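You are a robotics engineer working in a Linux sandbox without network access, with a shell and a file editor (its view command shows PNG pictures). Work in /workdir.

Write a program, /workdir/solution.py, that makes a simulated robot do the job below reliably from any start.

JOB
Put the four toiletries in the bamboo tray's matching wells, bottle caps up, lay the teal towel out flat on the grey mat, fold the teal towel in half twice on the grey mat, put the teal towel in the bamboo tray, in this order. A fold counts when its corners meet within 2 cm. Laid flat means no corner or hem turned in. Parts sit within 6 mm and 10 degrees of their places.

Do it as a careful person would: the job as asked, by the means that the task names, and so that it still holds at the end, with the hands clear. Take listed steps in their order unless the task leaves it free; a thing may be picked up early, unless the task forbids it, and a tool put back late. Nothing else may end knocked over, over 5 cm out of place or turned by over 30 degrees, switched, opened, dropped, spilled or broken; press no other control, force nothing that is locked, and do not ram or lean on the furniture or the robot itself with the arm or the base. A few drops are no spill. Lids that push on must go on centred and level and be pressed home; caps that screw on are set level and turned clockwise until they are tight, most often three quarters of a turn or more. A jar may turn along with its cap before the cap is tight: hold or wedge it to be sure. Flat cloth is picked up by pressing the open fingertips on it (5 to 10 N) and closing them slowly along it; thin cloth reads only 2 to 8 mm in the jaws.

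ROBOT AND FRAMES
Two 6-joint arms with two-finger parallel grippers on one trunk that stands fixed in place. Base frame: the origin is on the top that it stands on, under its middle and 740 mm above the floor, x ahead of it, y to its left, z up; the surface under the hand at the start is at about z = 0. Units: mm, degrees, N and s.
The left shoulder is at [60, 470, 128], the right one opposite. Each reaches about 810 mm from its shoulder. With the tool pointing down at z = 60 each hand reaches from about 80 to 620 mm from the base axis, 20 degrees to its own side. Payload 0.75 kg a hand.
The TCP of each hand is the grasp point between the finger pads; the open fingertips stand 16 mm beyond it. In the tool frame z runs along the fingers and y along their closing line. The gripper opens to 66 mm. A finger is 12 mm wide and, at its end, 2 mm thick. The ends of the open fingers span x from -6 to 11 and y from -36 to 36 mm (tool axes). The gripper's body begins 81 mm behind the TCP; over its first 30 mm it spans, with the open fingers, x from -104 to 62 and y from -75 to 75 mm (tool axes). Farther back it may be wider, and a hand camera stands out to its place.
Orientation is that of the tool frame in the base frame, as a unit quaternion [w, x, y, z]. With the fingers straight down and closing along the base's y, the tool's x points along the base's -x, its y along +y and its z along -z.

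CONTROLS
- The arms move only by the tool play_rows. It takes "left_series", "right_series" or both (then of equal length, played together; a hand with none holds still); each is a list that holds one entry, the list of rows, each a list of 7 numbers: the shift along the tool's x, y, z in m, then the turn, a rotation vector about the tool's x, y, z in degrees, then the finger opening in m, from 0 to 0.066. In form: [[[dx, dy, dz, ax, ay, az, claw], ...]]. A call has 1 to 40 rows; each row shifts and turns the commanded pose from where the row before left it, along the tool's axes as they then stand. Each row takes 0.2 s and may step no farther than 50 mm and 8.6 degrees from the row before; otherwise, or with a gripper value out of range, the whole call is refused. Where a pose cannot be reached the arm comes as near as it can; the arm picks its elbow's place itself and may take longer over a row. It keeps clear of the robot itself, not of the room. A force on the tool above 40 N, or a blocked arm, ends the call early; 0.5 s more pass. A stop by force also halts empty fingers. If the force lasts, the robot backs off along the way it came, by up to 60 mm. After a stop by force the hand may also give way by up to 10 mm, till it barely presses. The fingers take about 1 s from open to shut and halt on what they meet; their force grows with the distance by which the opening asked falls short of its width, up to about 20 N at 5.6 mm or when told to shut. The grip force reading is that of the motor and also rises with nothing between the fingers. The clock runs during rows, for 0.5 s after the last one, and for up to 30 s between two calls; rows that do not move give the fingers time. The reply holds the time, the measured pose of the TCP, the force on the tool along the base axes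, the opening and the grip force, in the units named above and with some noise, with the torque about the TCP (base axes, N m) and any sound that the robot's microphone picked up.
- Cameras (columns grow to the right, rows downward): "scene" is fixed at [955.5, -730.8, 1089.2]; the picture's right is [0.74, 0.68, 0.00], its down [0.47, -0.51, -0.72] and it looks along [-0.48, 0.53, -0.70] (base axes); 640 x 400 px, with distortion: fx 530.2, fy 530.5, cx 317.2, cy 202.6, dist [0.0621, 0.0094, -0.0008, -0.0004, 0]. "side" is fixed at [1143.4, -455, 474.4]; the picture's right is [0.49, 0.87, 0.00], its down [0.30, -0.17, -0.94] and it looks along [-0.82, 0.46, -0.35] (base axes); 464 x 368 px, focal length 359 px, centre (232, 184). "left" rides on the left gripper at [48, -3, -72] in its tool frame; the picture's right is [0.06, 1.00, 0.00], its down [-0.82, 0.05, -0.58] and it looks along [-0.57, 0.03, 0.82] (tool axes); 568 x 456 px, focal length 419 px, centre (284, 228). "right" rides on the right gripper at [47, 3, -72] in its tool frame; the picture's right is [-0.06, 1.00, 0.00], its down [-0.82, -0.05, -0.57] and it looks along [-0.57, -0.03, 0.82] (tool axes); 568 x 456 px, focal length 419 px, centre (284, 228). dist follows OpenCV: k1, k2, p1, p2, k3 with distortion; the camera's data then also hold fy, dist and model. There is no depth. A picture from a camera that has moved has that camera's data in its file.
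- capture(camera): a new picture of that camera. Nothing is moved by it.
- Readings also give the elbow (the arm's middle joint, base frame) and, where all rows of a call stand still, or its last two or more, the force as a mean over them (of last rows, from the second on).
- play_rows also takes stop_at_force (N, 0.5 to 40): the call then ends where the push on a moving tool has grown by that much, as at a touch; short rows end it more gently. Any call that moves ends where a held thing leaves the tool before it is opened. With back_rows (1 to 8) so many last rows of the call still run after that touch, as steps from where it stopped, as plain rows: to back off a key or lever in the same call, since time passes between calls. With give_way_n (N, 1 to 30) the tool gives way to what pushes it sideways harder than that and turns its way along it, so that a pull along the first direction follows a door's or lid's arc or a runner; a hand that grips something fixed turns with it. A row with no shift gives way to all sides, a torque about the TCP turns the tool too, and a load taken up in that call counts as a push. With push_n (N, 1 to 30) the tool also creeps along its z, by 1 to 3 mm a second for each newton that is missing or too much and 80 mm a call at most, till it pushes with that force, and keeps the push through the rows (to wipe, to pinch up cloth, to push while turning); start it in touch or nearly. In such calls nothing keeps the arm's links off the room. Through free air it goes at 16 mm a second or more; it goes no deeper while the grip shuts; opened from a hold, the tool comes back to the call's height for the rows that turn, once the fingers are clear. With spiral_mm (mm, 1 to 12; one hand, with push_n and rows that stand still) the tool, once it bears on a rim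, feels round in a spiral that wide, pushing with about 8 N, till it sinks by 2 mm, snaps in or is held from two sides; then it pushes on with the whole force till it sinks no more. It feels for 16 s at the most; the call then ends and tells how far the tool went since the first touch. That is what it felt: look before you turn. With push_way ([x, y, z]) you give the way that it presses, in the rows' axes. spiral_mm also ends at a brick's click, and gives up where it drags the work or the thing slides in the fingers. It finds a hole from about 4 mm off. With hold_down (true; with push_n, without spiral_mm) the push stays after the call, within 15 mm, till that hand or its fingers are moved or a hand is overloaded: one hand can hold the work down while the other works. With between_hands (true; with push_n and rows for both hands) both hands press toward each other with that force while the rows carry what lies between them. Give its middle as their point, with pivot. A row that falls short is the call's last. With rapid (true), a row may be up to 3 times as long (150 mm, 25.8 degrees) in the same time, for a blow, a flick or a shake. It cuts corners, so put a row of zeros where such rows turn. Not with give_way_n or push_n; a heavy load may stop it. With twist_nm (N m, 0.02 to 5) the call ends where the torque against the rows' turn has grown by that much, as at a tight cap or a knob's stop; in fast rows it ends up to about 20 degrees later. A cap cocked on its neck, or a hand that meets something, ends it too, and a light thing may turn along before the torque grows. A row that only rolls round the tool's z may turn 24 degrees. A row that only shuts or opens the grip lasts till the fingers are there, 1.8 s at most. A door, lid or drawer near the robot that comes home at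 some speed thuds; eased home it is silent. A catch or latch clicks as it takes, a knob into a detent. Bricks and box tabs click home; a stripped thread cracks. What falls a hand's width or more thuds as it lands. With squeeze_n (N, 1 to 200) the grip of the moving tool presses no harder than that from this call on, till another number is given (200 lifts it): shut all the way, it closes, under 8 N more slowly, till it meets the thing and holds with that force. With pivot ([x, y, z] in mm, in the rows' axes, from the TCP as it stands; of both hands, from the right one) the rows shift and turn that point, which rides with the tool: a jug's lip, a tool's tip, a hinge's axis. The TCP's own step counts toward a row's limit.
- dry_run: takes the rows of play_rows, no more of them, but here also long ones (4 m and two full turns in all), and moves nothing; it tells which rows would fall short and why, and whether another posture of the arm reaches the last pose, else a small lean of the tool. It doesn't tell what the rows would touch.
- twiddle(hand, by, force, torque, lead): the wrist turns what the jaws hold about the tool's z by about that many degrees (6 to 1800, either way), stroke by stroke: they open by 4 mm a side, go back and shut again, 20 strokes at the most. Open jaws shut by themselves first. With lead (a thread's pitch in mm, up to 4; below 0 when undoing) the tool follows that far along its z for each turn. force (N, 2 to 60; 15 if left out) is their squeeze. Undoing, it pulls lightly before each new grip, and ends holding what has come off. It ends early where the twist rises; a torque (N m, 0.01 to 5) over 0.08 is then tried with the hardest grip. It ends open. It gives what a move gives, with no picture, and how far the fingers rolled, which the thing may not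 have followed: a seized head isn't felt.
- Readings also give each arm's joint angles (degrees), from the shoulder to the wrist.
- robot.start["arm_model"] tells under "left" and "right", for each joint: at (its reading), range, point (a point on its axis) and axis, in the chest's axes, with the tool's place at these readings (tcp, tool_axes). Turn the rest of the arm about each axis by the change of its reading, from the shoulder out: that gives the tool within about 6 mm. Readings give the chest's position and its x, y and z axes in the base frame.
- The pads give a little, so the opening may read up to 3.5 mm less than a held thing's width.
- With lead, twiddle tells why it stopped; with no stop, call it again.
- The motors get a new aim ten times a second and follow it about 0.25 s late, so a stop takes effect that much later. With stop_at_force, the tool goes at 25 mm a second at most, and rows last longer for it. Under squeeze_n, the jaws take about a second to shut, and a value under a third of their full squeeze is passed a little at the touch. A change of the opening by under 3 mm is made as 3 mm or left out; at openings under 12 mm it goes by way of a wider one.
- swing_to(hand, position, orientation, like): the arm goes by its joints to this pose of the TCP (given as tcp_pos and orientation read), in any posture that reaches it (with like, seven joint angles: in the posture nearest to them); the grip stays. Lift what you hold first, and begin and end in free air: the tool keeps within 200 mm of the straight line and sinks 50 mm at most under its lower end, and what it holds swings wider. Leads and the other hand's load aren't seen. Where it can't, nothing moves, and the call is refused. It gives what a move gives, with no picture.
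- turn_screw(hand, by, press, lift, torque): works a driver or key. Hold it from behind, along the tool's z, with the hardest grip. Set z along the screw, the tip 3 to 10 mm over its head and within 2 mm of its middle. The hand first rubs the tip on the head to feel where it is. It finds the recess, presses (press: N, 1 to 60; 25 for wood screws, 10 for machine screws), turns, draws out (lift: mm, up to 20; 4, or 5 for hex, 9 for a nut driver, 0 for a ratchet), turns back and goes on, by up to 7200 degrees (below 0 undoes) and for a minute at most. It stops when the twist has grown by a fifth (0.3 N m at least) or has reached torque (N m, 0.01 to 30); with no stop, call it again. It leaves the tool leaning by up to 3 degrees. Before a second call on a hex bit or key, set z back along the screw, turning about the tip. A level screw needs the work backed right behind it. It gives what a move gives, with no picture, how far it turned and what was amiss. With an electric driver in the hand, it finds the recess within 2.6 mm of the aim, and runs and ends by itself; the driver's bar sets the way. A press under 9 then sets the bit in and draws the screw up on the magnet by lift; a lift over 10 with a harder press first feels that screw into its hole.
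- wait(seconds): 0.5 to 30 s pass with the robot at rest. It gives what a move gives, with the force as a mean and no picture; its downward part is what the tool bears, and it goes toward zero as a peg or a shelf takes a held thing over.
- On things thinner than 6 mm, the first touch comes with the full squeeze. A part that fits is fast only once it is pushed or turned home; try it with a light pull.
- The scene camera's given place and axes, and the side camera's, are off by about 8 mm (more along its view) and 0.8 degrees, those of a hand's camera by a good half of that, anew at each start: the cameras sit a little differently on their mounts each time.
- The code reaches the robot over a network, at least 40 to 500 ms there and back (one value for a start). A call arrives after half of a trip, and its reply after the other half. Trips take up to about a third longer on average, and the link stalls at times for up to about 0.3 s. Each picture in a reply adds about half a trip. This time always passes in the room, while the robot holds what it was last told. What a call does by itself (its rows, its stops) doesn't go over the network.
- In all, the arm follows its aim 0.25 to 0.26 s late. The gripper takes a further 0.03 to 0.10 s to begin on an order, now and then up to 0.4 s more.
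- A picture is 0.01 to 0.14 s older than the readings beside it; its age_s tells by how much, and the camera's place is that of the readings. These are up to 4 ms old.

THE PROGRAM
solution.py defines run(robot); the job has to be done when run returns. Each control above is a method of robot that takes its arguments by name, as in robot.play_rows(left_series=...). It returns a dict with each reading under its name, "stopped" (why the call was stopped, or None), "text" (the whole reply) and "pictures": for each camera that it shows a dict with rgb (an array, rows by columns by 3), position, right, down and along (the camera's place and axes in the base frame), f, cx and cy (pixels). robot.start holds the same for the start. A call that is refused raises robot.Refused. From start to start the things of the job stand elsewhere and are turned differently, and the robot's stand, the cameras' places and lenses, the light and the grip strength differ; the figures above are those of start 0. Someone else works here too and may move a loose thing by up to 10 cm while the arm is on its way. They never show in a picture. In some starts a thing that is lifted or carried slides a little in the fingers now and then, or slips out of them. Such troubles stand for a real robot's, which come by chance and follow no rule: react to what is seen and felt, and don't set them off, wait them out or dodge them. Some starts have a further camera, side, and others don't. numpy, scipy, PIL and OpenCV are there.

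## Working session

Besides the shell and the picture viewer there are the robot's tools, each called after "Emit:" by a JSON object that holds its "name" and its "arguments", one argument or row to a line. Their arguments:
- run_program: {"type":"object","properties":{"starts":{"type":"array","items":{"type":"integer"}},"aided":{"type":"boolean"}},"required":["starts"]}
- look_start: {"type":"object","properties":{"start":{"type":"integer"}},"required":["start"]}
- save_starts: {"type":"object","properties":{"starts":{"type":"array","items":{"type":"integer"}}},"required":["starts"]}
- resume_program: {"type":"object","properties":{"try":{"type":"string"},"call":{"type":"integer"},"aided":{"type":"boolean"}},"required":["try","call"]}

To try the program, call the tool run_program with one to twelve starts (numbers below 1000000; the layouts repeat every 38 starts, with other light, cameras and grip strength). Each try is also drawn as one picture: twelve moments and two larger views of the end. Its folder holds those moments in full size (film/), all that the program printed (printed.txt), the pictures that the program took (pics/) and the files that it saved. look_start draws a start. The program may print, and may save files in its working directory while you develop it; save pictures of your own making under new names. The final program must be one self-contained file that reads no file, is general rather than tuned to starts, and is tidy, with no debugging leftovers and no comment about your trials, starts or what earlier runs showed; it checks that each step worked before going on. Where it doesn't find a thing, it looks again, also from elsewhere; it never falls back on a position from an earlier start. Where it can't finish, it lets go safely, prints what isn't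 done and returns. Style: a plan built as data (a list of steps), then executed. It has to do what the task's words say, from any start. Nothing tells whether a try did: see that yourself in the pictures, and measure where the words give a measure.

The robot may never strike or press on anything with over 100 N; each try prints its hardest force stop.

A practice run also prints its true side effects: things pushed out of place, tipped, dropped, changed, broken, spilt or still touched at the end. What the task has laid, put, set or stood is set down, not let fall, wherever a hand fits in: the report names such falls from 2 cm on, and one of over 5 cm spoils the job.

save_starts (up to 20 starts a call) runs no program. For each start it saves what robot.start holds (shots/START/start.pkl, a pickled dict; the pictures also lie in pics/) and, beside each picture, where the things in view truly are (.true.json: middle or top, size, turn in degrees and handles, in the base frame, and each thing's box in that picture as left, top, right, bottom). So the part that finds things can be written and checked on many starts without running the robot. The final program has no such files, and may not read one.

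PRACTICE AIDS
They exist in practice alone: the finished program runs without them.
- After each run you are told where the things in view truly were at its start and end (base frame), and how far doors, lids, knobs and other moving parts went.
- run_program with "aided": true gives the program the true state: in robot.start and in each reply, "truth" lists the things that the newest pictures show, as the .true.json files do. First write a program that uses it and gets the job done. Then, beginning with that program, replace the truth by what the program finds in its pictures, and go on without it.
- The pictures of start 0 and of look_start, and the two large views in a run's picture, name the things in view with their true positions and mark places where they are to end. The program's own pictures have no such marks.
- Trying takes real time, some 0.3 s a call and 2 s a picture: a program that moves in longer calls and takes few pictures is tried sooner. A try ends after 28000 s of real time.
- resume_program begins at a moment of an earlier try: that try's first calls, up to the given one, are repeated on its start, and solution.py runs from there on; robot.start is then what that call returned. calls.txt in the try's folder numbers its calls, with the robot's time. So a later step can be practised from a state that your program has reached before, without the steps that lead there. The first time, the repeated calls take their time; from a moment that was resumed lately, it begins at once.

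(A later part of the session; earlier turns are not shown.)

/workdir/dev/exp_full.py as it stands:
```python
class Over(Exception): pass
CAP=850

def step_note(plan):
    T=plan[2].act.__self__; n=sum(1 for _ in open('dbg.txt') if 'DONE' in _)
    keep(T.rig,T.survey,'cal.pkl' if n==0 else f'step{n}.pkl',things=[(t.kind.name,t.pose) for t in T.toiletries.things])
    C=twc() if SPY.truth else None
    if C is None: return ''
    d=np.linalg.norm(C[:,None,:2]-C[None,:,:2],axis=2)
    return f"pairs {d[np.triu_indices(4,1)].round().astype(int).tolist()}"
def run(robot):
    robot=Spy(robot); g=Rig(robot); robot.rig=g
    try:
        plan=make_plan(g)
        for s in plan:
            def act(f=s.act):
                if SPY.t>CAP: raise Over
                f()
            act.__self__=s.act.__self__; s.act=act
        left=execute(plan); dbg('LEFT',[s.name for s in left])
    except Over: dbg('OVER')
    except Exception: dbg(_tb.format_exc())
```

```bash
cd /workdir && cat src/80_cloth.py src/90_plan.py
```

```text
# ---------------------------------------------------------------- handling cloth

PINCH_PUSH = 7.0
PINCH_BEARING = 9.0, 19.0  # as read, with the joints' friction
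LEAST_GAP = 2.0
CORNER_INSET = 38.0
# For one, two and four layers: the pinch's inset from the hem, its height, opening and tilt, and the least gap of a hold.
HEM_PINCHES = {1: (15, 1, 44, 0, LEAST_GAP), 2: (17, 2, 48, 7, 4.0), 4: (22, 7, 59, 14, 7.5)}
SCOOP_TILT, SCOOP_OPENING = 16.0, 25.0
SHAKE = [-50, 50, -50, 50, -50, 0]  # in time with the swing of the hanging towel
SIDE = {"left": 1, "right": -1}
REST = {"left": [290, 440, 220], "right": [220, -440, 220]}


@dataclass
class Pinch:
    """Where the fingertips come down, the heading across their closing line, and how wide they stand."""
    point: np.ndarray
    yaw: float
    opening: float
    tilt: tuple = (0.0, 0.0, 0.0)  # a rotation vector that sets one finger lower
    play: tuple = (0,)  # by how much the yaw may be off
    later: list = ()  # stations that the hand has to take with this hold


def corner_pinch(corner, later=()):
    """A pinch across a corner's bisector; its yaw points out of the cloth."""
    return Pinch(corner.point + CORNER_INSET * corner.inward, heading(-corner.inward), 50.0, play=(0, -15, 15, -30, 30), later=later)


def tip_pinch(corner, later):
    """A pinch along a corner's bisector, from which the cloth hangs as a flat sheet."""
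    return Pinch(corner.point + 34 * corner.inward, heading(-corner.inward) + 90, 44.0, play=(0, -15, 15, -30, 30), later=later)


def hem_pinch(hem, inward, layers):
    """A pinch with one finger just outside a point on a hem, set a little lower, and the other on the cloth."""
    inset, height, opening, tilt, _ = HEM_PINCHES[layers]
    across = np.cross(inward, UP)
    return Pinch(hem + inset * inward + UP * height, heading(across), opening, tilt * across)


@dataclass
class Move:
    """Pinches, each with its later stations; the towel may be shaken at the first of these and hangs at rest at the second."""
    name: str
    pinches: dict
    way: int = 0
    shake: bool = False
    most_gap: float = OPEN


class Hands:
    """Pinches, carries and lets go of cloth. A station is (fingertips' position, yaw of the pinch[, tilt of the tool])."""

    def __init__(self, rig, survey, toiletries):
        self.rig, self.survey, self.toiletries, self.arms = rig, survey, toiletries, rig.arms
        self.holds = {}  # for each hand that holds cloth, how far the tool's yaw is from its pinch's
        self.least_gap = LEAST_GAP

    @property
    def free(self):
        return [hand for hand in HANDS if hand not in self.holds]

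    def tool_at(self, hand, station, offset):
        position, yaw, *tilt = station
        return self.arms[hand].leant(position, turn(np.sum(tilt + [np.zeros(3)], axis=0)) @ pointing(yaw + offset))

    def room(self, tool):
        """How far the hand, but for its fingertips, is from the toiletries, the tray and the wall."""
        points = hand_points(50)
        return clearance(carry(tool, points[points[:, 2] < -35]), self.toiletries.things, self.survey.tray)

    def best_hold(self, hand, pinch):
        """The tool's pose for a pinch and its yaw's offset: with a level closing line, and free to go on to the later stations."""
        arm, options = self.arms[hand], []
        for flip, play in itertools.product((0, 180), pinch.play):
            try:
                later = [self.tool_at(hand, station, flip + play) for station in pinch.later]
            except Failed:
                continue
            for lean in sorted(range(-36, 37, 6), key=abs):
                wanted = turn(pinch.tilt) @ pointing(pinch.yaw + flip + play, lean)
                try:
                    tool = arm.leant(pinch.point, wanted, most=8)
                except Failed:
                    continue
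                rolls = np.degrees([arm.solve(each)[5] for each in [tool] + later])
                room = min(self.room(each) for each in [tool] + later)
                if room > 2 and np.abs(np.diff(rolls)).max(initial=0) < 170:
                    cost = (0.3 * abs(lean) + 170 * abs(tool[2, 1] - wanted[2, 1]) + 0.3 * abs(play) + 0.03 * np.abs(rolls).max()
                            + max(0, np.abs(rolls).max() - 150) + max(0, 15 - room))
                    options.append((cost, tool, flip + play))
        if not options:
            raise Failed(f"the {hand} hand cannot take the towel at {pinch.point.round()}")
        return min(options, key=lambda option: option[0])[1:]

    def can_take(self, pinches):
        """Whether the hands reach some pinches and their later stations without meeting."""
        try:
            ways = {hand: itertools.repeat(self.rest(hand)) for hand in HANDS}
            for hand, pinch in pinches.items():
                tool, offset = self.best_hold(hand, pinch)
                ways[hand] = [tool] + [self.tool_at(hand, station, offset) for station in pinch.later]
        except Failed:
            return False
        return all(self.rig.room_between({hand: self.arms[hand].solve(tool) for hand, tool in zip(HANDS, tools)}) > 12 for tools in zip(*ways.values()))

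    def rest(self, hand):
        """Where a hand keeps out of the other's way and out of the scene camera's view of the mat."""
        return self.arms[hand].leant(REST[hand], pointing())

    def move(self, ways, **options):
        stopped = self.rig.move(ways, **options)
        if stopped:
            raise Failed(stopped)

    def travel(self, goals, openings):
        """Takes the empty hands to poses or to their rest, over the towel and the toiletries, and wide of each other while they turn."""
        goals = {hand: goals[hand] if hand in goals else self.rest(hand) for hand in self.free}
        rooms = [self.rig.room_between(joints) for joints in ({}, {hand: self.arms[hand].solve(goal) for hand, goal in goals.items()})]
        ways = {}
        for hand, goal in goals.items():
            arm = self.arms[hand]
            wide = [shifted(tool, [0, SIDE[hand] * max(0, 140 - room) / 2, 0]) for tool, room in zip((arm.pose, goal), rooms)]
            ways[hand] = [arm.raised(tool, max(OVER_THINGS, (tool @ TIP)[2, 3])) for tool in (arm.pose, *wide, goal)] + [goal]
        if ways:
            self.move(ways, speed=230, openings=openings, rest=1)

    def take(self, pinches, layers=1):
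        """Presses the open fingertips on the cloth, closes them slowly, lifts them a little and checks that they hold it."""
        holds = {hand: self.best_hold(hand, pinch) for hand, pinch in pinches.items()}
        tools = {hand: tool for hand, (tool, _) in holds.items()}
        note("pinch", *[f"{hand} {(tool @ TIP)[:3, 3].round()} {tool[:3, 2].round(2)} {holds[hand][1]}" for hand, tool in tools.items()])

        def over(height):
            return {hand: self.arms[hand].raised(tool, (tool @ TIP)[2, 3] + height) for hand, tool in tools.items()}

        self.travel(over(40), {hand: pinch.opening for hand, pinch in pinches.items()})
        self.move(over(12), speed=80)
        self.holds.update({hand: offset for hand, (_, offset) in holds.items()})
        self.move(tools, speed=40, push=PINCH_PUSH, rest=1)
        note("pressed", *[self.arms[hand].pose[:3, 3] - tool[:3, 3] for hand, tool in tools.items()])
        for hand in tools:
            if layers == 4:
                self.scoop(hand, pinches[hand])
            self.shut(hand)
        self.move(over(18), speed=60)
        note("gaps", *[self.arms[hand].gap for hand in tools])
        self.least_gap = HEM_PINCHES[layers][-1]
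        self.check_holds()

    def bear_down(self, hand):
        """Presses anew, and harder each time, until the fingertips bear on the cloth as they should."""
        arm = self.arms[hand]
        for push in PINCH_PUSH * np.array([1, 1.6, 2.2]):
            if arm.gap < 14 or PINCH_BEARING[0] < arm.bearing < (PINCH_BEARING[1] if push == PINCH_PUSH else np.inf):
                break
            self.rig.press([hand], push)

    def scoop(self, hand, pinch):
        """Tilts the hand further as it closes, so that the outer finger stays on the mat and gets under the lowest layer."""
        arm = self.arms[hand]
        self.bear_down(hand)
        note("scoop", arm.tip[:3, 3] - pinch.point, arm.bearing)
        tip = pose(turn(SCOOP_TILT * unit(pinch.tilt)) @ arm.tip[:3, :3], arm.tip[:3, 3] + 3 * np.cross(UP, unit(pinch.tilt)))
        if self.rig.move({hand: tip @ inverse(TIP)}, push=arm.push or PINCH_PUSH, openings={hand: SCOOP_OPENING}):
            arm.opening = min(OPEN, arm.gap)
        note("scooped", arm.tip[:3, 3] - pinch.point, arm.bearing, arm.gap)

    def shut(self, hand):
        """Closes the fingers along the cloth, going on where its giving way ends a call early."""
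        arm = self.arms[hand]
        for _ in range(5):
            self.bear_down(hand)
            note("shut", hand, arm.gap, arm.bearing)
            stopped = arm.opening > 16 and self.rig.grip({hand: 12}, (arm.opening - 12) / 40)
            if not (stopped or self.rig.grip({hand: 0})):
                return
            arm.opening = min(OPEN, arm.gap)
        raise Failed("the fingers do not close on the towel")

    def check_holds(self):
        for hand in self.holds:
            if self.arms[hand].gap < self.least_gap:
                raise Failed(f"the {hand} hand has no hold on the towel")

    def lead(self, stations, speed=120.0):
        """Carries the cloth through stations, as many for each hand, and checks that it is still held."""
        self.move({hand: [self.tool_at(hand, station, self.holds[hand]) for station in way] for hand, way in stations.items()}, speed=speed, rest=1)
        self.check_holds()

    def hang_and_lay(self, move):
        self.take(move.pinches)
        if any(self.arms[hand].gap > move.most_gap for hand in move.pinches):
            raise Failed("the fingers hold more than one layer")
        ways = {}
        for hand, pinch in move.pinches.items():
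            arm, (position, yaw, *_) = self.arms[hand], pinch.later[0]
            roll = arm.solve(self.tool_at(hand, pinch.later[0], self.holds[hand]))[5] - arm.joints[5]
            turned = wrapped(yaw - pinch.yaw + arm.sense * np.degrees(roll)) - arm.sense * np.degrees(roll)  # the way that the wrist can go
            ways[hand] = [(at_height((pinch.point + position) / 2, 0.55 * position[2]), yaw - turned / 2), (position, yaw)]
        self.lead(ways, speed=150)
        if move.shake:
            self.lead({hand: [(np.add(position, [swing, 0, 0]), yaw) for swing in SHAKE] for hand, (_, (position, yaw)) in ways.items()}, speed=235)
        self.lead({hand: pinch.later[1:2] for hand, pinch in move.pinches.items()})
        self.rig.robot.wait(seconds=0.5)
        note("hanging", truth_now(self.rig))
        self.lead({hand: pinch.later[2:] for hand, pinch in move.pinches.items()})
        self.let_go(list(move.pinches), away=(20 * move.way, 0, 0))

    def let_go(self, hands, opening=40.0, away=(0.0, 0.0, 0.0)):
        """Opens the fingers, draws them out of the cloth and lifts them."""
        self.rig.grip({hand: opening for hand in hands}, 0.4)
        ways = {}
        for hand in hands:
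            self.holds.pop(hand)
            arm = self.arms[hand]
            out = arm.raised(shifted(arm.pose, away), arm.tip[2, 3] + 35)
            ways[hand] = [out, arm.raised(out, max(OVER_THINGS, arm.tip[2, 3] + 50))]
        self.move(ways, speed=80)

    def put_down(self):
        """Lowers whatever the hands still hold onto the table, well clear of the tray, and lets go of it."""
        holding = [hand for hand in self.holds if self.arms[hand].gap >= LEAST_GAP and self.arms[hand].tip[2, 3] > 45]
        empty = [hand for hand in self.holds if hand not in holding]
        if empty:
            self.let_go(empty, OPEN)
        if holding:
            self.travel({}, {})
            ways = {}
            for hand in holding:
                arm = self.arms[hand]
                spot = np.clip(arm.tip[:3, 3], [280, -450, 0], [460, self.survey.mat_place[1] + (60 if len(holding) == 1 else 200), 400])
                ways[hand] = [arm.leant(at_height(spot, z), pointing(heading(-arm.pose[:3, 0]))) for z in (spot[2], 30)]
            self.rig.move(ways, speed=120)
            self.let_go(holding, OPEN)

    def strip(self, hand):
        """Frees a finger on which the cloth has caught: over the mat, it rises until the cloth's weight pulls it off."""
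        self.holds[hand] = 0
        self.travel({}, {})
        self.holds.pop(hand)
        spots = [self.survey.mat[:3, 3] + [-50 + swing, SIDE[hand] * 30, z] for swing, z in [(0, 250), (0, 400)] + [(swing, 400) for swing in SHAKE]]
        self.move({hand: [self.arms[hand].leant(spot, pointing()) for spot in spots]}, speed=200)


# ---------------------------------------------------------------- the plan

@dataclass
class Step:
    """An action that is tried until its check holds, and how to let go if it fails. One that follows starts from the result of the step before."""
    name: str
    act: Callable
    is_done: Callable
    let_go: Callable
    tries: int
    follows: bool = False


def make_plan(rig):
    survey = Survey(rig)
    toiletries = Toiletries(rig, survey)
    towel = Towel(rig, survey, toiletries)
    put_down = towel.hands.put_down
    return [Step("find the mat and the tray", survey.measure, survey.is_sound, put_down, 3),
            Step("put the toiletries in their wells", toiletries.move_one, toiletries.are_in, toiletries.release, 14),
            Step("lay the towel out flat on the mat", towel.open_up, towel.is_flat, put_down, 36),
            Step("fold the towel in half", towel.fold_along, towel.is_folded_once, put_down, 7, follows=True),
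            Step("fold the towel in half again", towel.fold_across, towel.is_folded_twice, put_down, 7, follows=True),
            Step("put the towel in the tray", towel.pack, towel.is_packed, put_down, 7, follows=True),
            Step("leave the toiletries in their wells", toiletries.move_one, toiletries.are_still_in, toiletries.release, 4)]


def execute(plan):
    """Works through the steps, going back where a result has come undone; gives the steps that are not done."""
    index = 0
    while index < len(plan):
        step = plan[index]
        try:
            if step.is_done():
                print("done:", step.name)
                note("DONE", step.name, step_note(plan))
                index += 1
                continue
            if step.follows and not plan[index - 1].is_done():
                print("to do again:", plan[index - 1].name)
                note("BACK", plan[index - 1].name)
                index -= 1
                continue
            if step.tries > 0:
                step.act()
        except Failed as failure:
            print(f"{step.name}: {failure}")
            note("FAILED", failure)
            try:
                step.let_go()
            except Failed as further:
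                print(f"letting go: {further}")
                note("FAILED again", further)
        if step.tries == 0:
            break
        step.tries -= 1
    return plan[index:]


def run(robot):
    left = execute(make_plan(Rig(robot)))
    print("not done: " + "; ".join(step.name for step in left) if left else "the job is done")
```

```bash
cd /workdir && cat src/10_head.py src/20_arm.py
```

```text
"""Packs a bamboo tray: four toiletries go into their wells, then a towel is laid flat, folded twice and put in.

Lengths are in mm. Angles given as plain numbers are in degrees; joint vectors are in radians.
Poses are 4 x 4 matrices in the base frame unless their name says otherwise.
"""
import itertools
from dataclasses import dataclass
from functools import cached_property
from typing import Callable

import cv2
import numpy as np
from scipy import ndimage
from scipy.optimize import least_squares, minimize
from scipy.spatial import KDTree
from scipy.spatial.distance import cdist
from scipy.spatial.transform import Rotation

HANDS = ("left", "right")
UP = np.array([0.0, 0.0, 1.0])


class Failed(Exception):
    """A step could not be done."""


# ---------------------------------------------------------------- geometry

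def spin(axis, angle):
    """Rotation by an angle in radians about axis 0, 1 or 2."""
    c, s = np.cos(angle), np.sin(angle)
    i, j = (axis + 1) % 3, (axis + 2) % 3
    matrix = np.eye(3)
    matrix[i, i], matrix[i, j], matrix[j, i], matrix[j, j] = c, -s, s, c
    return matrix


def turn(degrees):
    """Rotation matrix of a rotation vector."""
    return cv2.Rodrigues(np.radians(np.asarray(degrees, float)))[0]


def turn_of(matrix):
    """Rotation vector of a rotation matrix."""
    return np.degrees(Rotation.from_matrix(matrix).as_rotvec())


def pose(rotation, position):
    matrix = np.eye(4)
    matrix[:3, :3], matrix[:3, 3] = rotation, position
    return matrix


def inverse(frame):
    return pose(frame[:3, :3].T, -frame[:3, :3].T @ frame[:3, 3])


def nudge(six):
    """Pose of a shift and a rotation vector."""
    return pose(turn(six[3:6]), six[:3])


def flat_pose(x, y, yaw):
    return pose(spin(2, np.radians(yaw)), [x, y, 0.0])


def shifted(frame, by):
    return pose(frame[:3, :3], frame[:3, 3] + by)


def carry(frame, points):
    """Points given in a frame, in that frame's parent."""
    return np.asarray(points, float) @ frame[:3, :3].T + frame[:3, 3]


def blend(a, b, share):
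    return pose(a[:3, :3] @ turn(share * turn_of(a[:3, :3].T @ b[:3, :3])), a[:3, 3] + share * (b[:3, 3] - a[:3, 3]))


def length(vector):
    return np.linalg.norm(vector, axis=-1)


def unit(vector):
    return vector / np.maximum(length(vector), 1e-9)[..., None]


def heading(vector):
    return np.degrees(np.arctan2(vector[1], vector[0]))


def along(degrees):
    """Level unit vector with this heading."""
    return np.array([np.cos(np.radians(degrees)), np.sin(np.radians(degrees)), 0.0])


def wrapped(degrees, period=360.0):
    return (degrees + period / 2) % period - period / 2


def at_height(point, z):
    return np.array([point[0], point[1], z], float)


def pointing(yaw=0.0, lean=0.0, toward=None):
    """Tool rotation: fingers down and turned by yaw, then leant so that they point toward a heading."""
    axis = along((yaw if toward is None else toward) - 90.0)
    return turn(lean * axis) @ spin(2, np.radians(yaw)) @ np.diag([-1.0, 1.0, -1.0])


# ---------------------------------------------------------------- arms

UPPER_ARM = np.array([59.55, 0.0, 300.0])
FOREARM = 300.0
WRIST_TO_TCP = 199.75
FINGER_TIP = 16.0
OPEN = 66.0
ELBOW_ROOM = 92.0
JOINT_RANGE = np.radians([[-120, 120], [-30, 68], [6, 170], [-120, 120], [8, 124], [-171, 171]])
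ROW_TIME = 0.2
STIFFNESS = np.array([300.0, 300.0, 280.0, 70.0, 70.0, 70.0])  # N m per radian
PALM = [[x, y, -96] for x in (-86, -42, 0, 44) for y in (-57, -19, 19, 57)] + [[52, 0, -75]]
TIP = pose(np.eye(3), [4.0, 0.0, FINGER_TIP])  # the middle between the fingertips, in the tool frame


class Arm:
    """Kinematics of one arm, with the errors of its readings and the lag of its soft joints."""

    def __init__(self, hand, start):
        self.hand = hand
        self.sense = -1.0 if hand == "left" else 1.0
        self.shoulder = np.add(start["arm_model"][hand]["point"][1], start["chest position"]).round()
        self.errors = np.zeros(18)  # joint zeros, then shift and turn of the camera's mount and of the arm's foot
        self.wall = np.inf  # its y
        self.take(start)
        self.command, self.push, self.led = self.joints.copy(), 0.0, np.zeros(6)
        self.opening = min(self.gap, OPEN)
        self.given_mount = inverse(self.read_pose) @ given_camera_pose(start["pictures"][hand])

    def take(self, reply):
        w, x, y, z = reply[self.hand + "_orientation"]
        self.read_pose = pose(Rotation.from_quat([x, y, z, w]).as_matrix(), reply[self.hand + "_tcp_pos"])
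        self.gap, self.bearing = reply[self.hand + "_finger_gap"], reply[self.hand + "_wrist_force"][2]
        coarse = np.radians(np.delete(reply[self.hand + "_joint angles"], 2))
        slopes = np.column_stack([self.links(coarse + 1e-4 * axis)[2][:3, 3] - self.links(coarse)[2][:3, 3] for axis in np.eye(6)]) / 1e-4
        miss = self.read_pose[:3, 3] - self.links(coarse)[2][:3, 3]
        self.joints = coarse + slopes.T @ np.linalg.solve(slopes @ slopes.T + 200 ** 2 * np.eye(3), miss)  # the angles are read rounded

    def links(self, joints):
        """Elbow, wrist and tool pose as the motors would read them."""
        upper = spin(2, self.sense * joints[0]) @ spin(1, joints[1])
        fore = upper @ spin(1, joints[2])
        tool = fore @ spin(2, self.sense * joints[3]) @ spin(1, joints[4]) @ spin(2, self.sense * joints[5])
        elbow = self.shoulder + upper @ UPPER_ARM
        wrist = elbow + fore[:, 2] * FOREARM
        return elbow, wrist, pose(tool, wrist + tool[:, 2] * WRIST_TO_TCP)

    def read_inverse(self, tool):
        """Joints, elbow up, at which the motors read this pose; None if it is too far."""
        wrist = tool[:3, 3] - tool[:3, 2] * WRIST_TO_TCP - self.shoulder
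        upper, span = length(UPPER_ARM), length(wrist)
        cosine = (span ** 2 - upper ** 2 - FOREARM ** 2) / (2 * upper * FOREARM)
        if abs(cosine) > 1:
            return None
        bend, crank, swivel = np.arccos(cosine), np.arctan2(UPPER_ARM[0], UPPER_ARM[2]), np.arctan2(wrist[1], wrist[0])
        raised = np.arccos(wrist[2] / span) - np.arctan2(FOREARM * np.sin(bend), upper + FOREARM * cosine)
        rest = (spin(2, swivel) @ spin(1, raised + bend)).T @ tool[:3, :3]
        return np.array([self.sense * swivel, raised - crank, bend + crank, self.sense * np.arctan2(rest[1, 2], rest[0, 2]),
                         np.arccos(np.clip(rest[2, 2], -1, 1)), self.sense * np.arctan2(rest[2, 1], -rest[2, 0])])

    def foot(self, errors):
        pivot = pose(np.eye(3), at_height(self.shoulder, 0))
        return pivot @ nudge(errors[12:]) @ inverse(pivot)

    def true_pose(self, joints, errors=None):
        errors = self.errors if errors is None else errors
        return self.foot(errors) @ self.links(joints + np.radians(errors[:6]))[2]

    def mount(self, errors=None):
        """The camera's pose in the tool frame."""
        return self.given_mount @ nudge((self.errors if errors is None else errors)[6:12])

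    @property
    def pose(self):
        return self.true_pose(self.joints)

    @property
    def tip(self):
        return self.pose @ TIP

    def solve(self, tool):
        """Readings at which the tool truly has this pose; None if the arm cannot take it."""
        joints = self.read_inverse(inverse(self.foot(self.errors)) @ tool)
        if joints is None:
            return None
        joints = joints - np.radians(self.errors[:6])
        inside = np.all(joints > JOINT_RANGE[:, 0]) and np.all(joints < JOINT_RANGE[:, 1])
        return joints if inside and joints[2] > np.radians(22) and self.links(joints)[0][1] < self.wall - ELBOW_ROOM else None

    def leant(self, position, rotation, most=90, spare=2):
        """The tool pose with the fingertips at a position and this rotation, leant to or from the shoulder as little as the arm needs."""
        axis = along(heading(np.subtract(position, self.shoulder)) - 90.0)
        for lean in sorted(range(-most, most + 1, 2), key=abs):
            tools = [pose(turn((lean + more) * axis) @ rotation, position) @ inverse(TIP) for more in (0, -spare, spare)]
            if all(joints is not None and abs(joints[3]) < np.radians(95) for joints in map(self.solve, tools)):
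                return tools[0]
        raise Failed(f"the {self.hand} hand cannot reach {np.round(position)}")

    def raised(self, tool, height):
        """A tool pose with its fingertips brought to a height."""
        return self.leant(at_height((tool @ TIP)[:3, 3], height), tool[:3, :3])

    def track(self, poses):
        """Readings along a way through poses: the fingertips go straight where they can, the tool turns as the joints do."""
        track = [self.joints]
        for tool in poses:
            first, last = track[-1], self.solve(tool)
            if last is None:
                raise Failed(f"the {self.hand} hand cannot reach {tool[:3, 3].round()}")
            shares = np.linspace(0, 1, 13)[1:]
            curved = [first + share * (last - first) for share in shares]
            start, end = (self.true_pose(first) @ TIP)[:3, 3], (tool @ TIP)[:3, 3]
            straight = [self.solve(pose(self.true_pose(joints)[:3, :3], start + share * (end - start)) @ inverse(TIP))
                        for share, joints in zip(shares, curved)]
            track += straight if all(joints is not None and np.abs(joints - other).max() < 0.6
                                     for joints, other in zip(straight, curved)) else curved
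        return np.array(track)

    def balls(self, joints):
        """Middles and radii of balls that fill the forearm and the hand."""
        elbow, wrist, tool = self.links(joints)
        spine = np.r_[np.linspace(elbow, wrist, 8), carry(tool, [[0, 0, -155], [0, 0, -110], [0, 0, -45], [0, 0, -10]])]
        return np.r_[spine, carry(tool, PALM)], np.r_[np.full(len(spine), 48.0), np.full(len(PALM), 24.0)]

    def softness(self, joints):
        """How far weight pulls each joint from its command, and how far friction lets it lag."""
        out = length((self.links(joints)[1] - self.shoulder)[:2])
        return np.radians([[0, 0.00235 * out, 0.47, 0, 0, 0], [0.14, 0.2 + 0.0014 * out, 0.48, 0.15, 0.28, 0.17]])

    def flex(self, joints, push):
        """How far beyond its reading each joint has to be commanded for the fingertips to push down with a force."""
        def height(values):
            return carry(self.links(values)[2], TIP[:3, 3])[2]
        return np.array([height(joints) - height(joints + 1e-4 * axis) for axis in np.eye(6)]) * 10 * push / STIFFNESS

    def commands(self, path, push=0.0):
        """Joint commands that lead the soft joints, against weight and friction, along a path of readings."""
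        sag, friction = self.softness(self.joints)
        lead = self.command - self.joints + sag - self.flex(self.joints, self.push)
        extra = np.zeros(6)  # how much more than expected a joint lags in the way that it was last led
        if self.push:
            lead = np.clip(lead, -friction, friction)
        else:
            surplus = lead - np.where(self.led, self.led * friction, np.clip(lead, -friction, friction))
            extra = np.clip(surplus / 2, -0.004, 0.004) * np.abs(self.led)
            self.command, lead = self.command - surplus + extra, lead - surplus + extra
        last, result = self.joints, []
        for index, joints in enumerate(path):
            sag, friction = self.softness(joints)
            low, high = -friction + extra * (self.led < 0), friction + extra * (self.led > 0)
            lead = np.clip(lead + 12 * (joints - last), low, high)
            result.append(joints - sag + lead + (self.flex(joints, push) if push and (self.push or index >= len(path) - 2) else 0))
            last = joints
        self.push, self.led = push, (1.0 * (lead > high - 1e-4) - (lead < low + 1e-4)) * (push == 0)
        return result

    def stopped(self):
        """After a stop, the command holds the arm where it is."""
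        self.command, self.push, self.led = self.joints - self.softness(self.joints)[0], 0.0, np.zeros(6)

    def rows(self, commands, openings):
        poses = [self.links(joints)[2] for joints in [self.command] + commands]
        steps = [inverse(a) @ b for a, b in zip(poses, poses[1:])]
        return [[float(v) for v in (*step[:3, 3] / 1000, *turn_of(step[:3, :3]), opening / 1000)]
                for step, opening in zip(steps, openings)]


class Rig:
    """Moves the two arms in true coordinates and takes pictures."""

    def __init__(self, robot):
        self.robot = robot
        self.arms = {hand: Arm(hand, robot.start) for hand in HANDS}
        self.scene_error = np.zeros(6)

    def take(self, reply):
        for arm in self.arms.values():
            arm.take(reply)
        return reply

    def move(self, ways, speed=200.0, openings=None, rest=0, push=0.0, **options):
        """Takes each hand through its poses (as many for each), in step; returns why it stopped, or None."""
        tracks = {hand: self.arms[hand].track(way if isinstance(way, list) else [way]) for hand, way in ways.items()}
        self.keep_apart(tracks)
        tools = [[self.arms[hand].links(joints)[2] for joints in track] for hand, track in tracks.items()]
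        times = np.max([[max(length(b[:3, 3] - a[:3, 3]) / speed, length(turn_of(a[:3, :3].T @ b[:3, :3])) / 34, 1e-6)
                         for a, b in zip(series, series[1:])] for series in tools], axis=0)
        times = np.r_[0, np.cumsum(times)]
        count = int(np.ceil(times[-1] / ROW_TIME + 1.2))
        pace = np.minimum(1, np.minimum(np.arange(count) + 1.0, count - np.arange(count) - 0.4) / 2)
        marks = np.r_[np.cumsum(pace) / pace.sum(), np.ones(rest)] * times[-1]
        paths = {hand: np.column_stack([np.interp(marks, times, column) for column in track.T]) for hand, track in tracks.items()}
        return self.play({hand: self.arms[hand].commands(path, push) for hand, path in paths.items()}, openings, **options)

    def room_between(self, joints):
        """The least distance between the two arms at these readings; an arm without any stands where it is."""
        (left, left_radii), (right, right_radii) = (arm.balls(joints.get(hand, arm.joints)) for hand, arm in self.arms.items())
        return (cdist(left, right) - left_radii[:, None] - right_radii).min()

    def keep_apart(self, tracks):
        rooms = [self.room_between(dict(zip(tracks, joints))) for joints in list(zip(*tracks.values()))[::3]]
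        if min(rooms) < min(rooms[0] - 1, 5):
            raise Failed("the arms would meet")

    def press(self, hands, push):
        """Bears down with a force on what the fingertips touch."""
        self.play({hand: self.arms[hand].commands([self.arms[hand].joints] * 2, push) for hand in hands})

    def play(self, commands, openings=None, **options):
        while True:
            long = [index for hand, series in commands.items() for index, row in enumerate(self.arms[hand].rows(series, np.zeros(len(series))))
                    if length(row[:3]) > 0.049 or length(row[3:6]) > 8.4]
            if not long:
                break
            commands = {hand: series[:long[0]] + [(([self.arms[hand].command] + series)[long[0]] + series[long[0]]) / 2] + series[long[0]:]
                        for hand, series in commands.items()}
        rows = {}
        for hand, series in commands.items():
            arm = self.arms[hand]
            final = (openings or {}).get(hand, arm.opening)
            rows[hand] = arm.rows(series, np.linspace(arm.opening, final, len(series) + 1)[1:])
            arm.opening = final
        count = len(next(iter(rows.values())))
        for part in np.array_split(np.arange(count), int(np.ceil(count / 40))):
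            series = {hand + "_series": [[rows[hand][i] for i in part]] for hand in rows}
            try:
                reply = self.take(self.robot.play_rows(**series, **options))
            except self.robot.Refused as refusal:
                raise Failed(f"a move was refused: {refusal}") from refusal
            stopped = reply["stopped"] or next((f"{name}: {reply[name]}" for name in reply if "out of reach" in name), None)
            for hand in rows:
                self.arms[hand].command = commands[hand][part[-1]]
            if stopped:
                for arm in self.arms.values():
                    arm.stopped()
                return stopped
        return None

    def grip(self, openings, seconds=0.2, **options):
        """Works the fingers while the arms stand still."""
        count = max(1, round(seconds / ROW_TIME))
        return self.play({hand: [self.arms[hand].command] * count for hand in openings}, openings, **options)

    def look(self, camera):
        return View(self, camera, self.robot.capture(camera=camera)["pictures"][camera])
```

```bash
cd /workdir && ls dev runs | head -150; cat dev/chk_top2.py; cat dev/mk_corners.py; cat dev/build.py; cat dev/exp_full.py
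```

```text
dev:
__pycache__
allpics.py
an1.py
an_edge.py
an_edge2.py
an_fric.py
an_k.py
brief.py
build.py
cal004.py
calls.py
chk_edge.py
chk_find.py
chk_flat.py
chk_moves.py
chk_shift.py
chk_snag.py
chk_things.py
chk_top.py
chk_top2.py
chk_towel.py
chk_views.py
cl.py
cornerpics.py
exp_c1.py
exp_c2.py
exp_c3.py
exp_c4.py
exp_c5.py
exp_c6.py
exp_f1.py
exp_f2.py
exp_fric.py
exp_full.py
exp_k1.py
exp_k2.py
exp_p1.py
exp_p2.py
exp_p3.py
exp_r1.py
exp_t1.py
exp_t2.py
exp_w1.py
exp_w2.py
fake.py
fing.py
fing2.py
fing3.py
fitm.py
folds.py
harness.py
heldpics.py
kin.py
last.sh
lastpic.py
looks.py
mk_corners.py
montage.py
mot.py
off.py
packpics.py
packs.py
pick_views.py
pics.py
pinches.py
pinchstat.py
pnp.pkl
pnp.py
sag.py
shots.py
sidepics.py
sol.py
stopinfo.py
vis.py
ws.py
zoomheld.py

runs:
003_start0
004_start0
004_start4
004_start7
005_start1
005_start5
005_start8
006_start0
007_start0
008_start0
009_start0
010_start0
011_start0
012_start0
013_start0
014_start0
015_start0
016_start0
017_start0
018_start0
019_start0
020_start0
021_start0
022_start0
022_start12
022_start24
022_start28
022_start33
022_start5
022_start7
022_start8
023_start1
023_start12
023_start16
023_start19
023_start24
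023_start25
023_start28
023_start33
023_start34
023_start5
023_start7
023_start8
024_start1
024_start24
024_start25
024_start28
024_start40
024_start41
024_start42
024_start44
024_start47
024_start48
024_start49
024_start51
025_start1
025_start24
025_start28
025_start40
025_start47
025_start49
026_start10
026_start11
026_start13
026_start14
026_start2
026_start24
026_start28
026_start3
026_start47
026_start49
from chk_top import *
kind=sys.argv[1]; R=[]; z={'F1':12,'F2':25,'P':30}[kind]; sol.CLIP,sol.RUN,sol.THR=.2,18,.11
for d,o,c,h,T,C in cases(kind):
    t=o.top_corner(c,z); true=np.linalg.norm(C[:,None,:2]-C[None,:,:2],axis=2).max()
    if kind=='F1':
        f=d['found'][h=='right']; B=C[0] if h=='left' else C[1]
        R.append((true,d['run'],d['call'],h,'true',(T-B)[:2],T[2],'est',(t[:2]-f).round(),'outline',(c.point[:2]-f).round(),'top err',(t-T)[:2].round(),'found err',(f-B[:2]).round()))
    else: R.append((true,d['run'],d['call'],'top-outline',(t-c.point)[:2].round(),round(length(t-c.point)),'top err',(t-T)[:2].round(),round(c.angle),round(c.blunt,1),(t[:2]-d['found']).round() if kind=='F2' else '',(C[1:,:2]-C[0,:2]).astype(int).tolist()))
for r in sorted(R,key=lambda r:r[0]): print(round(r[0]),*r[1:])
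"""Collects the looks after folds and packs, with the identity of the corners."""
import sys,re; sys.path.insert(0,'/workdir/dev')
from chk_towel import *
def own(l): return np.array(eval(l.split('own ')[1].split(' seen')[0]))
out=[]
for run in sys.argv[1:]:
    L=open(run+'/dbg.txt').read().split('\n'); V=None; order=None
    for i,l in enumerate(L):
        if '] held [[' not in l: continue
        back=next(x for x in L[i::-1] if '] pinch' in x); kind='F1' if 'left' in back and 'right' in back else 'F2' if 'right' in back else 'P'
        j=next((k for k in range(i,len(L)) if '] look' in L[k]),None)
        if j is None: continue
        call=int(L[j].split()[0][1:]); C=own(L[j]); info={}
        if kind=='F1':
            nl=[x for x in L[i-6:i] if '] near' in x]; mid=np.array(eval('[['+nl[0].split('[[')[1])); up=mid[:,2]>30; left=mid[:,1]>mid[:,1].mean()
            try: order=[int(np.flatnonzero(m)[0]) for m in (~up&left,up&left,up&~left,~up&~left)]
            except IndexError: order=None; continue
            info['found']=[np.array(re.findall(r'-?\d+\.\d*',x.split('[[')[0].split('] near')[1])[2:4],float) for x in nl]
        elif kind=='F2': info['found']=np.array(re.findall(r'-?\d+\.\d*',l.split(']]')[1])[3:5],float)
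        if order is None: continue
        if V is None: V=readlog(run)
        vs=[]
        for k in range(call-2,min(len(V),call+(3 if kind=='P' else 1))):
            if V[k][0]=='capture': vs.append((V[k][1]['camera'],V[k][2],next({a:b for a,b in x[2].items() if a!='pictures'} for x in V[k::-1] if 'left_orientation' in x[2])))
        st=dict(V[0][2]); st['pictures']={h:{a:b for a,b in st['pictures'][h].items() if a!='rgb'} for h in HANDS}; info['start']=st
        gap=next(x for x in L[i::-1] if '] gaps' in x).split('gaps ')[1]
        d=dict(run=run[5:],call=call,kind=kind,C=C[order].astype(float),gap=gap,views=vs,**info)
        pickle.dump(d,open(f'/tmp/corners/{run[5:]}_{call}_{kind}.pkl','wb'))
import glob,re
def source(notes=True):
    s=''.join(open(f).read() for f in sorted(glob.glob('/workdir/src/*.py'))).rstrip('\n')+'\n'
    return s if notes else re.sub(r'(?m)^ *note\(.*\n','',s)
if __name__=='__main__':
    import sys
    s=source(False)
    if len(sys.argv)>1:
        s=source()+'\n\n'+open('/workdir/dev/harness.py').read()+'\n'+open(sys.argv[1]).read()
    open('/workdir/solution.py','w').write(s); open('/workdir/dev/sol.py','w').write(source()+'\n\ndef note(*a):\n    print(*a)\ndef truth_now(o):\n    return 0\ndef truth_note(o):\n    return 0\n')
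    compile(s,'solution.py','exec')
CAP=850

def step_note(plan):
    T=plan[2].act.__self__; n=sum(1 for _ in open('dbg.txt') if 'DONE' in _)
    keep(T.rig,T.survey,'cal.pkl' if n==0 else f'step{n}.pkl',things=[(t.kind.name,t.pose) for t in T.toiletries.things])
    C=twc() if SPY.truth else None
    if C is None: return ''
    d=np.linalg.norm(C[:,None,:2]-C[None,:,:2],axis=2)
    return f"pairs {d[np.triu_indices(4,1)].round().astype(int).tolist()}"
def run(robot):
    robot=Spy(robot); g=Rig(robot); robot.rig=g
    try:
        plan=make_plan(g)
        for s in plan:
            def act(f=s.act):
                if SPY.t>CAP: raise Over
                f()
            act.__self__=s.act.__self__; s.act=act
        left=execute(plan); dbg('LEFT',[s.name for s in left])
    except Over: dbg('OVER')
    except Exception: dbg(_tb.format_exc())
```

```bash
cd /workdir && cat dev/chk_top.py; cat dev/harness.py; cat dev/chk_towel.py; cat dev/brief.py; ls /tmp/corners | wc -l; ls /tmp/corners | head -80
```

```text
import sys; sys.path.insert(0,'/workdir/dev')
from off import *
sol.note=lambda *a:0
def cases(kind):
    for f in sorted(glob.glob(f'/tmp/corners/*_{kind}.pkl')):
        d=load_corner(f); z={'F1':LAYER,'F2':2*LAYER,'P':TRAY_FLOOR+2*LAYER}[kind]
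        o=Outline(d['views'],z); Q=o.quad()[0]; C=d['C']
        if kind=='F1': yield d,o,Q[3],'left',C[1],C[:2]; yield d,o,Q[0],'right',C[2],C[2:]
        elif kind=='F2': yield d,o,Q[3],'left',C[3],C
        else: yield d,o,Q[0],'left',C[3],C
def patch(d,corner,hand,z,lo=-15,hi=45,step=0.5):
    v=[v for v in d['views'] if v.camera==hand][-1]; s=np.arange(lo,hi,step); e=corner.edges
    grid=corner.point+s[:,None,None]*e[0]+s[None,:,None]*e[1]+UP*z
    return np.stack([sample(v.rgb[...,k],v.project(grid)) for k in range(3)],-1),v,lambda p:(np.linalg.lstsq(e.T,at_height(p,0)-corner.point,rcond=None)[0]-lo)[::-1]/step
if __name__=='__main__':
    kind=sys.argv[1]; ims=[]
    for d,o,c,hand,T,C in cases(kind):
        z={'F1':12,'F2':25,'P':30}[kind]; im,v,px=patch(d,c,hand,z,step=0.4); im=np.ascontiguousarray(np.clip(im*1.4,0,255).astype(np.uint8))
        for p in C: cv2.circle(im,tuple(px(v.ground(v.project(p),z)).round().astype(int).tolist()),2,(255,0,0) if np.allclose(p,T) else (255,255,0),-1)
        if len(sys.argv)>2: cv2.circle(im,tuple(px(o.top_corner(c,z)).round().astype(int).tolist()),4,(255,255,255),1)
        ims.append(label(im,f"{d['run'][1:3]}_{d['run'][9:]} {d['call']}"))
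    save('/workdir/view/b.png',mont(ims[:70],10))
import pickle as _pk, time as _tm, traceback as _tb
np.set_printoptions(precision=1,suppress=True,linewidth=200)
class Spy:
    def __init__(s,robot):
        s._r=robot; s.start=s.start0=robot.start; s.Refused=robot.Refused; s.n=0; s.truth=robot.start.get('truth'); s.t=0; s.t0=_tm.time()
        s.f=open('log.pkl','wb'); _pk.dump(('start',{},robot.start),s.f); s.dbg=open('dbg.txt','w'); s.rig=None
        globals()['SPY']=s
    def __getattr__(s,name):
        fn=getattr(s._r,name)
        def call(**kw):
            r=fn(**kw); s.n+=1; s.t=r.get('time_s',s.t); s.last=r
            if r.get('truth'): s.truth=r['truth']
            d={k:v for k,v in r.items() if k!='text'}
            if s.rig: d['state']=dict(errors={h:a.errors.copy() for h,a in s.rig.arms.items()},scene=s.rig.scene_error.copy(),cmd={h:a.command.copy() for h,a in s.rig.arms.items()})
            _pk.dump((name,kw,d),s.f); s.f.flush()
            if r['stopped']: dbg('STOP',r['stopped'])
            for k in r:
                if 'short' in k: dbg('SHORT',k,r[k])
            return r
        return call
    def thing(s,name): return [t for t in s.truth if t['name']==name]
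def dbg(*a):
    print(f'[{SPY.n} {SPY.t:.0f}s]',*a,file=SPY.dbg,flush=True)
def readlog(d):
    out=[]
    with open(d+'/log.pkl','rb') as f:
        while True:
            try: out.append(_pk.load(f))
            except EOFError: return out
def tw():
    t=SPY.thing('teal towel') if SPY.truth else None
    return t[0] if t else None
def twc():
    t=tw(); return np.array(t['own_corners']) if t else None
def snap(g,cams=('scene',),note=''):
    vs=[g.look(c) for c in cams]; t=tw()
    dbg(note,'corners',t and t['own_corners'],'open',t and t.get('lies_open'),'top',t and t['top_z'])
    return vs
def st(g,h,note=''):
    a=g.arms[h]; r=SPY.last
    dbg(note,h,a.pose[:3,3],'gap',a.gap,'F',r.get(h+'_wrist_force'),'grip',r.get(h+'_grip_force'))
def keep(g,sv,name='state.pkl',**more):
    _pk.dump(dict(n=SPY.n,start=SPY.start0,errors={h:a.errors for h,a in g.arms.items()},scene=g.scene_error,cmd={h:a.command for h,a in g.arms.items()},opening={h:a.opening for h,a in g.arms.items()},mat=sv.mat_place,tray=sv.tray_place,more=more),open(name,'wb'))
    dbg('KEPT',name,'call',SPY.n)
class _R: pass
def restore(robot,path):
    d=_pk.load(open(path,'rb')); f=_R(); f.start=d['start']; g=Rig(f); g.robot=robot; robot.rig=g; robot.start0=d['start']; robot.n=d['n']
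    for h,a in g.arms.items(): a.errors=d['errors'][h]; a.command=d['cmd'][h]; a.opening=d['opening'][h]
    g.scene_error=d['scene']; g.take(robot.wait(seconds=0.5))
    sv=Survey.__new__(Survey); sv.rig=g; sv.views=[]; sv.mat_place=d['mat']; sv.tray_place=d['tray']
    return g,sv,d['more']

def note(*a):
    dbg(*[round(float(x),2) if isinstance(x,(float,np.floating)) else x for x in a])
def truth_note(o):
    t=tw()
    if not t: return ''
    return f"open {t['lies_open']} top {t['top_z']} own {np.array(t['own_corners']).astype(int).tolist()} seen {[(*c.point[:2].round().astype(int).tolist(),round(c.angle)) for c in o.corners()]}"
def truth_now(g):
    g.look('scene'); t=tw()
    return t and np.array(t['own_corners']).astype(int).tolist()
def quad_note(o):
    cs,stray=o.quad(); P=np.array([c.point[:2] for c in cs]); C=twc()
    d=np.linalg.norm(C[:,None,:2]-C[None,:,:2],axis=2)
    dbg('QUAD',P.round().astype(int).tolist(),'sides',length(P-np.roll(P,1,axis=0)),'ang',[round(c.angle) for c in cs],'stray',round(stray,1),'pairs',d[np.triu_indices(4,1)].round().astype(int).tolist())
import sys,time; sys.path.insert(0,'/workdir/dev')
from off import *
def towel_of(t):
    x=[x for x in t or [] if 'towel' in x['name']]; return x[0] if x else None
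def groups(run,first=0):
    out=[]
    for v in views_of(run,first):
        if out and v[0]-out[-1][-1][0]<=2 and np.allclose(v[1].rig.arms['left'].joints,out[-1][-1][1].rig.arms['left'].joints) and np.allclose(v[1].rig.arms['right'].joints,out[-1][-1][1].rig.arms['right'].joints): out[-1].append(v)
        else: out.append([v])
    return out
LO,HI=np.array([100,-620]),np.array([680,520])
def top(views,o=None,t=None,txt='',lo=LO,hi=HI,step=2.0,z=2):
    ims=[]
    for v in views:
        ims.append(np.stack([v.top_view(np.where(v.fingers,np.nan,v.rgb[...,k]),lo,hi,step,z) for k in range(3)],-1))
    im=ims[0]
    for m in ims[1:]: im=np.where(np.isnan(im),m,im)
    im=np.ascontiguousarray(np.clip(np.nan_to_num(im)*1.3,0,255).astype(np.uint8)[::-1,::-1])
    def px(p): return (int(round(im.shape[1]-1-(p[1]-lo[1])/step)),int(round(im.shape[0]-1-(p[0]-lo[0])/step)))
    if o is not None:
        for p,s in zip(o.points,o.seen): cv2.circle(im,px(p),0,(255,255,0) if s else (255,0,255),-1)
        for c in o.corners():
            cv2.line(im,px(c.point),px(c.point+37*c.inward),(255,255,255) if c.square else (255,128,0),1)
    if t:
        for k,p in enumerate(t['own_corners']): cv2.circle(im,px(p),2,(255,0,0),-1); cv2.putText(im,str(k),px(p),0,0.45,(255,60,60),1)
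    return label(im,txt)
if __name__=='__main__':
    ims=[]
    for run in sys.argv[1:]:
        for G in groups(run):
            if not any(v[1].camera=='scene' for v in G): continue
            vs=sorted([v[1] for v in G],key=lambda v:v.camera!='scene'); t=[towel_of(v[2]) for v in G if towel_of(v[2])]; t=t[0] if t else None
            if not t or t['top_z']>90: continue
            t0=time.time(); o=Outline(vs); q,fl=o.quad()
            print(run,G[0][0],len(vs),'open',t['lies_open'],'area',round(o.open,3),'stray',round(fl,1),[(round(c.angle),round(c.blunt,1),round(min(length(np.array(t['own_corners'])[:,:2]-c.point[:2])))) for c in q],round(time.time()-t0,2))
            ims.append(top(vs,o,t,f'{run[:3]} {G[0][0]}',hi=np.array([640,300])))
    save('/workdir/view/a.png',mont(ims[:15],3,1.0))
import sys,re
for run in sys.argv[1:]:
    out=[]
    for l in open(run+'/dbg.txt'):
        t=re.sub(r'^\[\d+ \d+s\] ','',l.strip())
        if t.startswith('look'): out.append('|'+t.split()[2] if len(t.split())>2 else '|')
        elif t.startswith('MOVE'): out.append(t[5:].replace(' ',''))
        elif t.startswith('gaps'): out.append('('+t[5:]+')')
        elif t.startswith('FAILED'): out.append('!'+t[7:50])
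        elif t.startswith('END_YAW'): out.append(t[:12])
        elif t.startswith('KEPT') and 'cal' not in t: out.append(t)
        elif t.startswith('STOP') and 'held thing' not in t: out.append(t[:70])
        elif 'Error' in t: out.append(t)
    print(run[9:],' '.join(out))
141
033_start13_239_F1.pkl
033_start13_261_F2.pkl
033_start13_294_P.pkl
033_start13_403_F1.pkl
033_start13_426_F2.pkl
033_start13_462_P.pkl
033_start15_220_F1.pkl
033_start15_242_F2.pkl
033_start15_275_P.pkl
033_start15_420_F1.pkl
033_start15_443_F2.pkl
033_start15_476_P.pkl
033_start15_665_F1.pkl
033_start15_688_F2.pkl
033_start15_724_P.pkl
033_start15_875_F1.pkl
033_start15_897_F2.pkl
033_start15_930_P.pkl
033_start17_224_F1.pkl
033_start17_247_F2.pkl
033_start17_335_P.pkl
033_start1_297_F1.pkl
033_start1_319_F2.pkl
033_start1_352_P.pkl
033_start24_291_F1.pkl
033_start24_313_F2.pkl
033_start25_269_F1.pkl
033_start25_291_F2.pkl
033_start25_326_P.pkl
033_start25_557_F1.pkl
033_start25_582_F2.pkl
033_start25_790_F1.pkl
033_start25_832_F1.pkl
033_start25_854_F2.pkl
033_start2_1080_P.pkl
033_start2_304_F1.pkl
033_start2_326_F2.pkl
033_start2_532_F1.pkl
033_start2_554_F2.pkl
033_start2_587_P.pkl
033_start2_729_F1.pkl
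033_start2_751_F2.pkl
033_start2_787_P.pkl
033_start2_966_F1.pkl
033_start2_988_F2.pkl
033_start33_1025_P.pkl
033_start33_1168_F1.pkl
033_start33_1190_F2.pkl
033_start33_1223_P.pkl
033_start33_257_F1.pkl
033_start33_279_F2.pkl
033_start33_368_P.pkl
033_start33_514_F1.pkl
033_start33_536_F2.pkl
033_start33_569_P.pkl
033_start33_796_F1.pkl
033_start33_818_F2.pkl
033_start33_851_P.pkl
033_start33_967_F1.pkl
033_start33_992_F2.pkl
033_start40_1017_F2.pkl
033_start40_1108_P.pkl
033_start40_338_F1.pkl
033_start40_360_F2.pkl
033_start40_393_P.pkl
033_start40_597_F1.pkl
033_start40_619_F2.pkl
033_start40_655_P.pkl
033_start40_812_F1.pkl
033_start40_834_F2.pkl
033_start40_870_P.pkl
033_start40_995_F1.pkl
033_start44_1010_F2.pkl
033_start44_1102_P.pkl
033_start44_241_F1.pkl
033_start44_263_F2.pkl
033_start44_298_P.pkl
033_start44_556_F1.pkl
033_start44_581_F2.pkl
033_start44_708_F1.pkl
```

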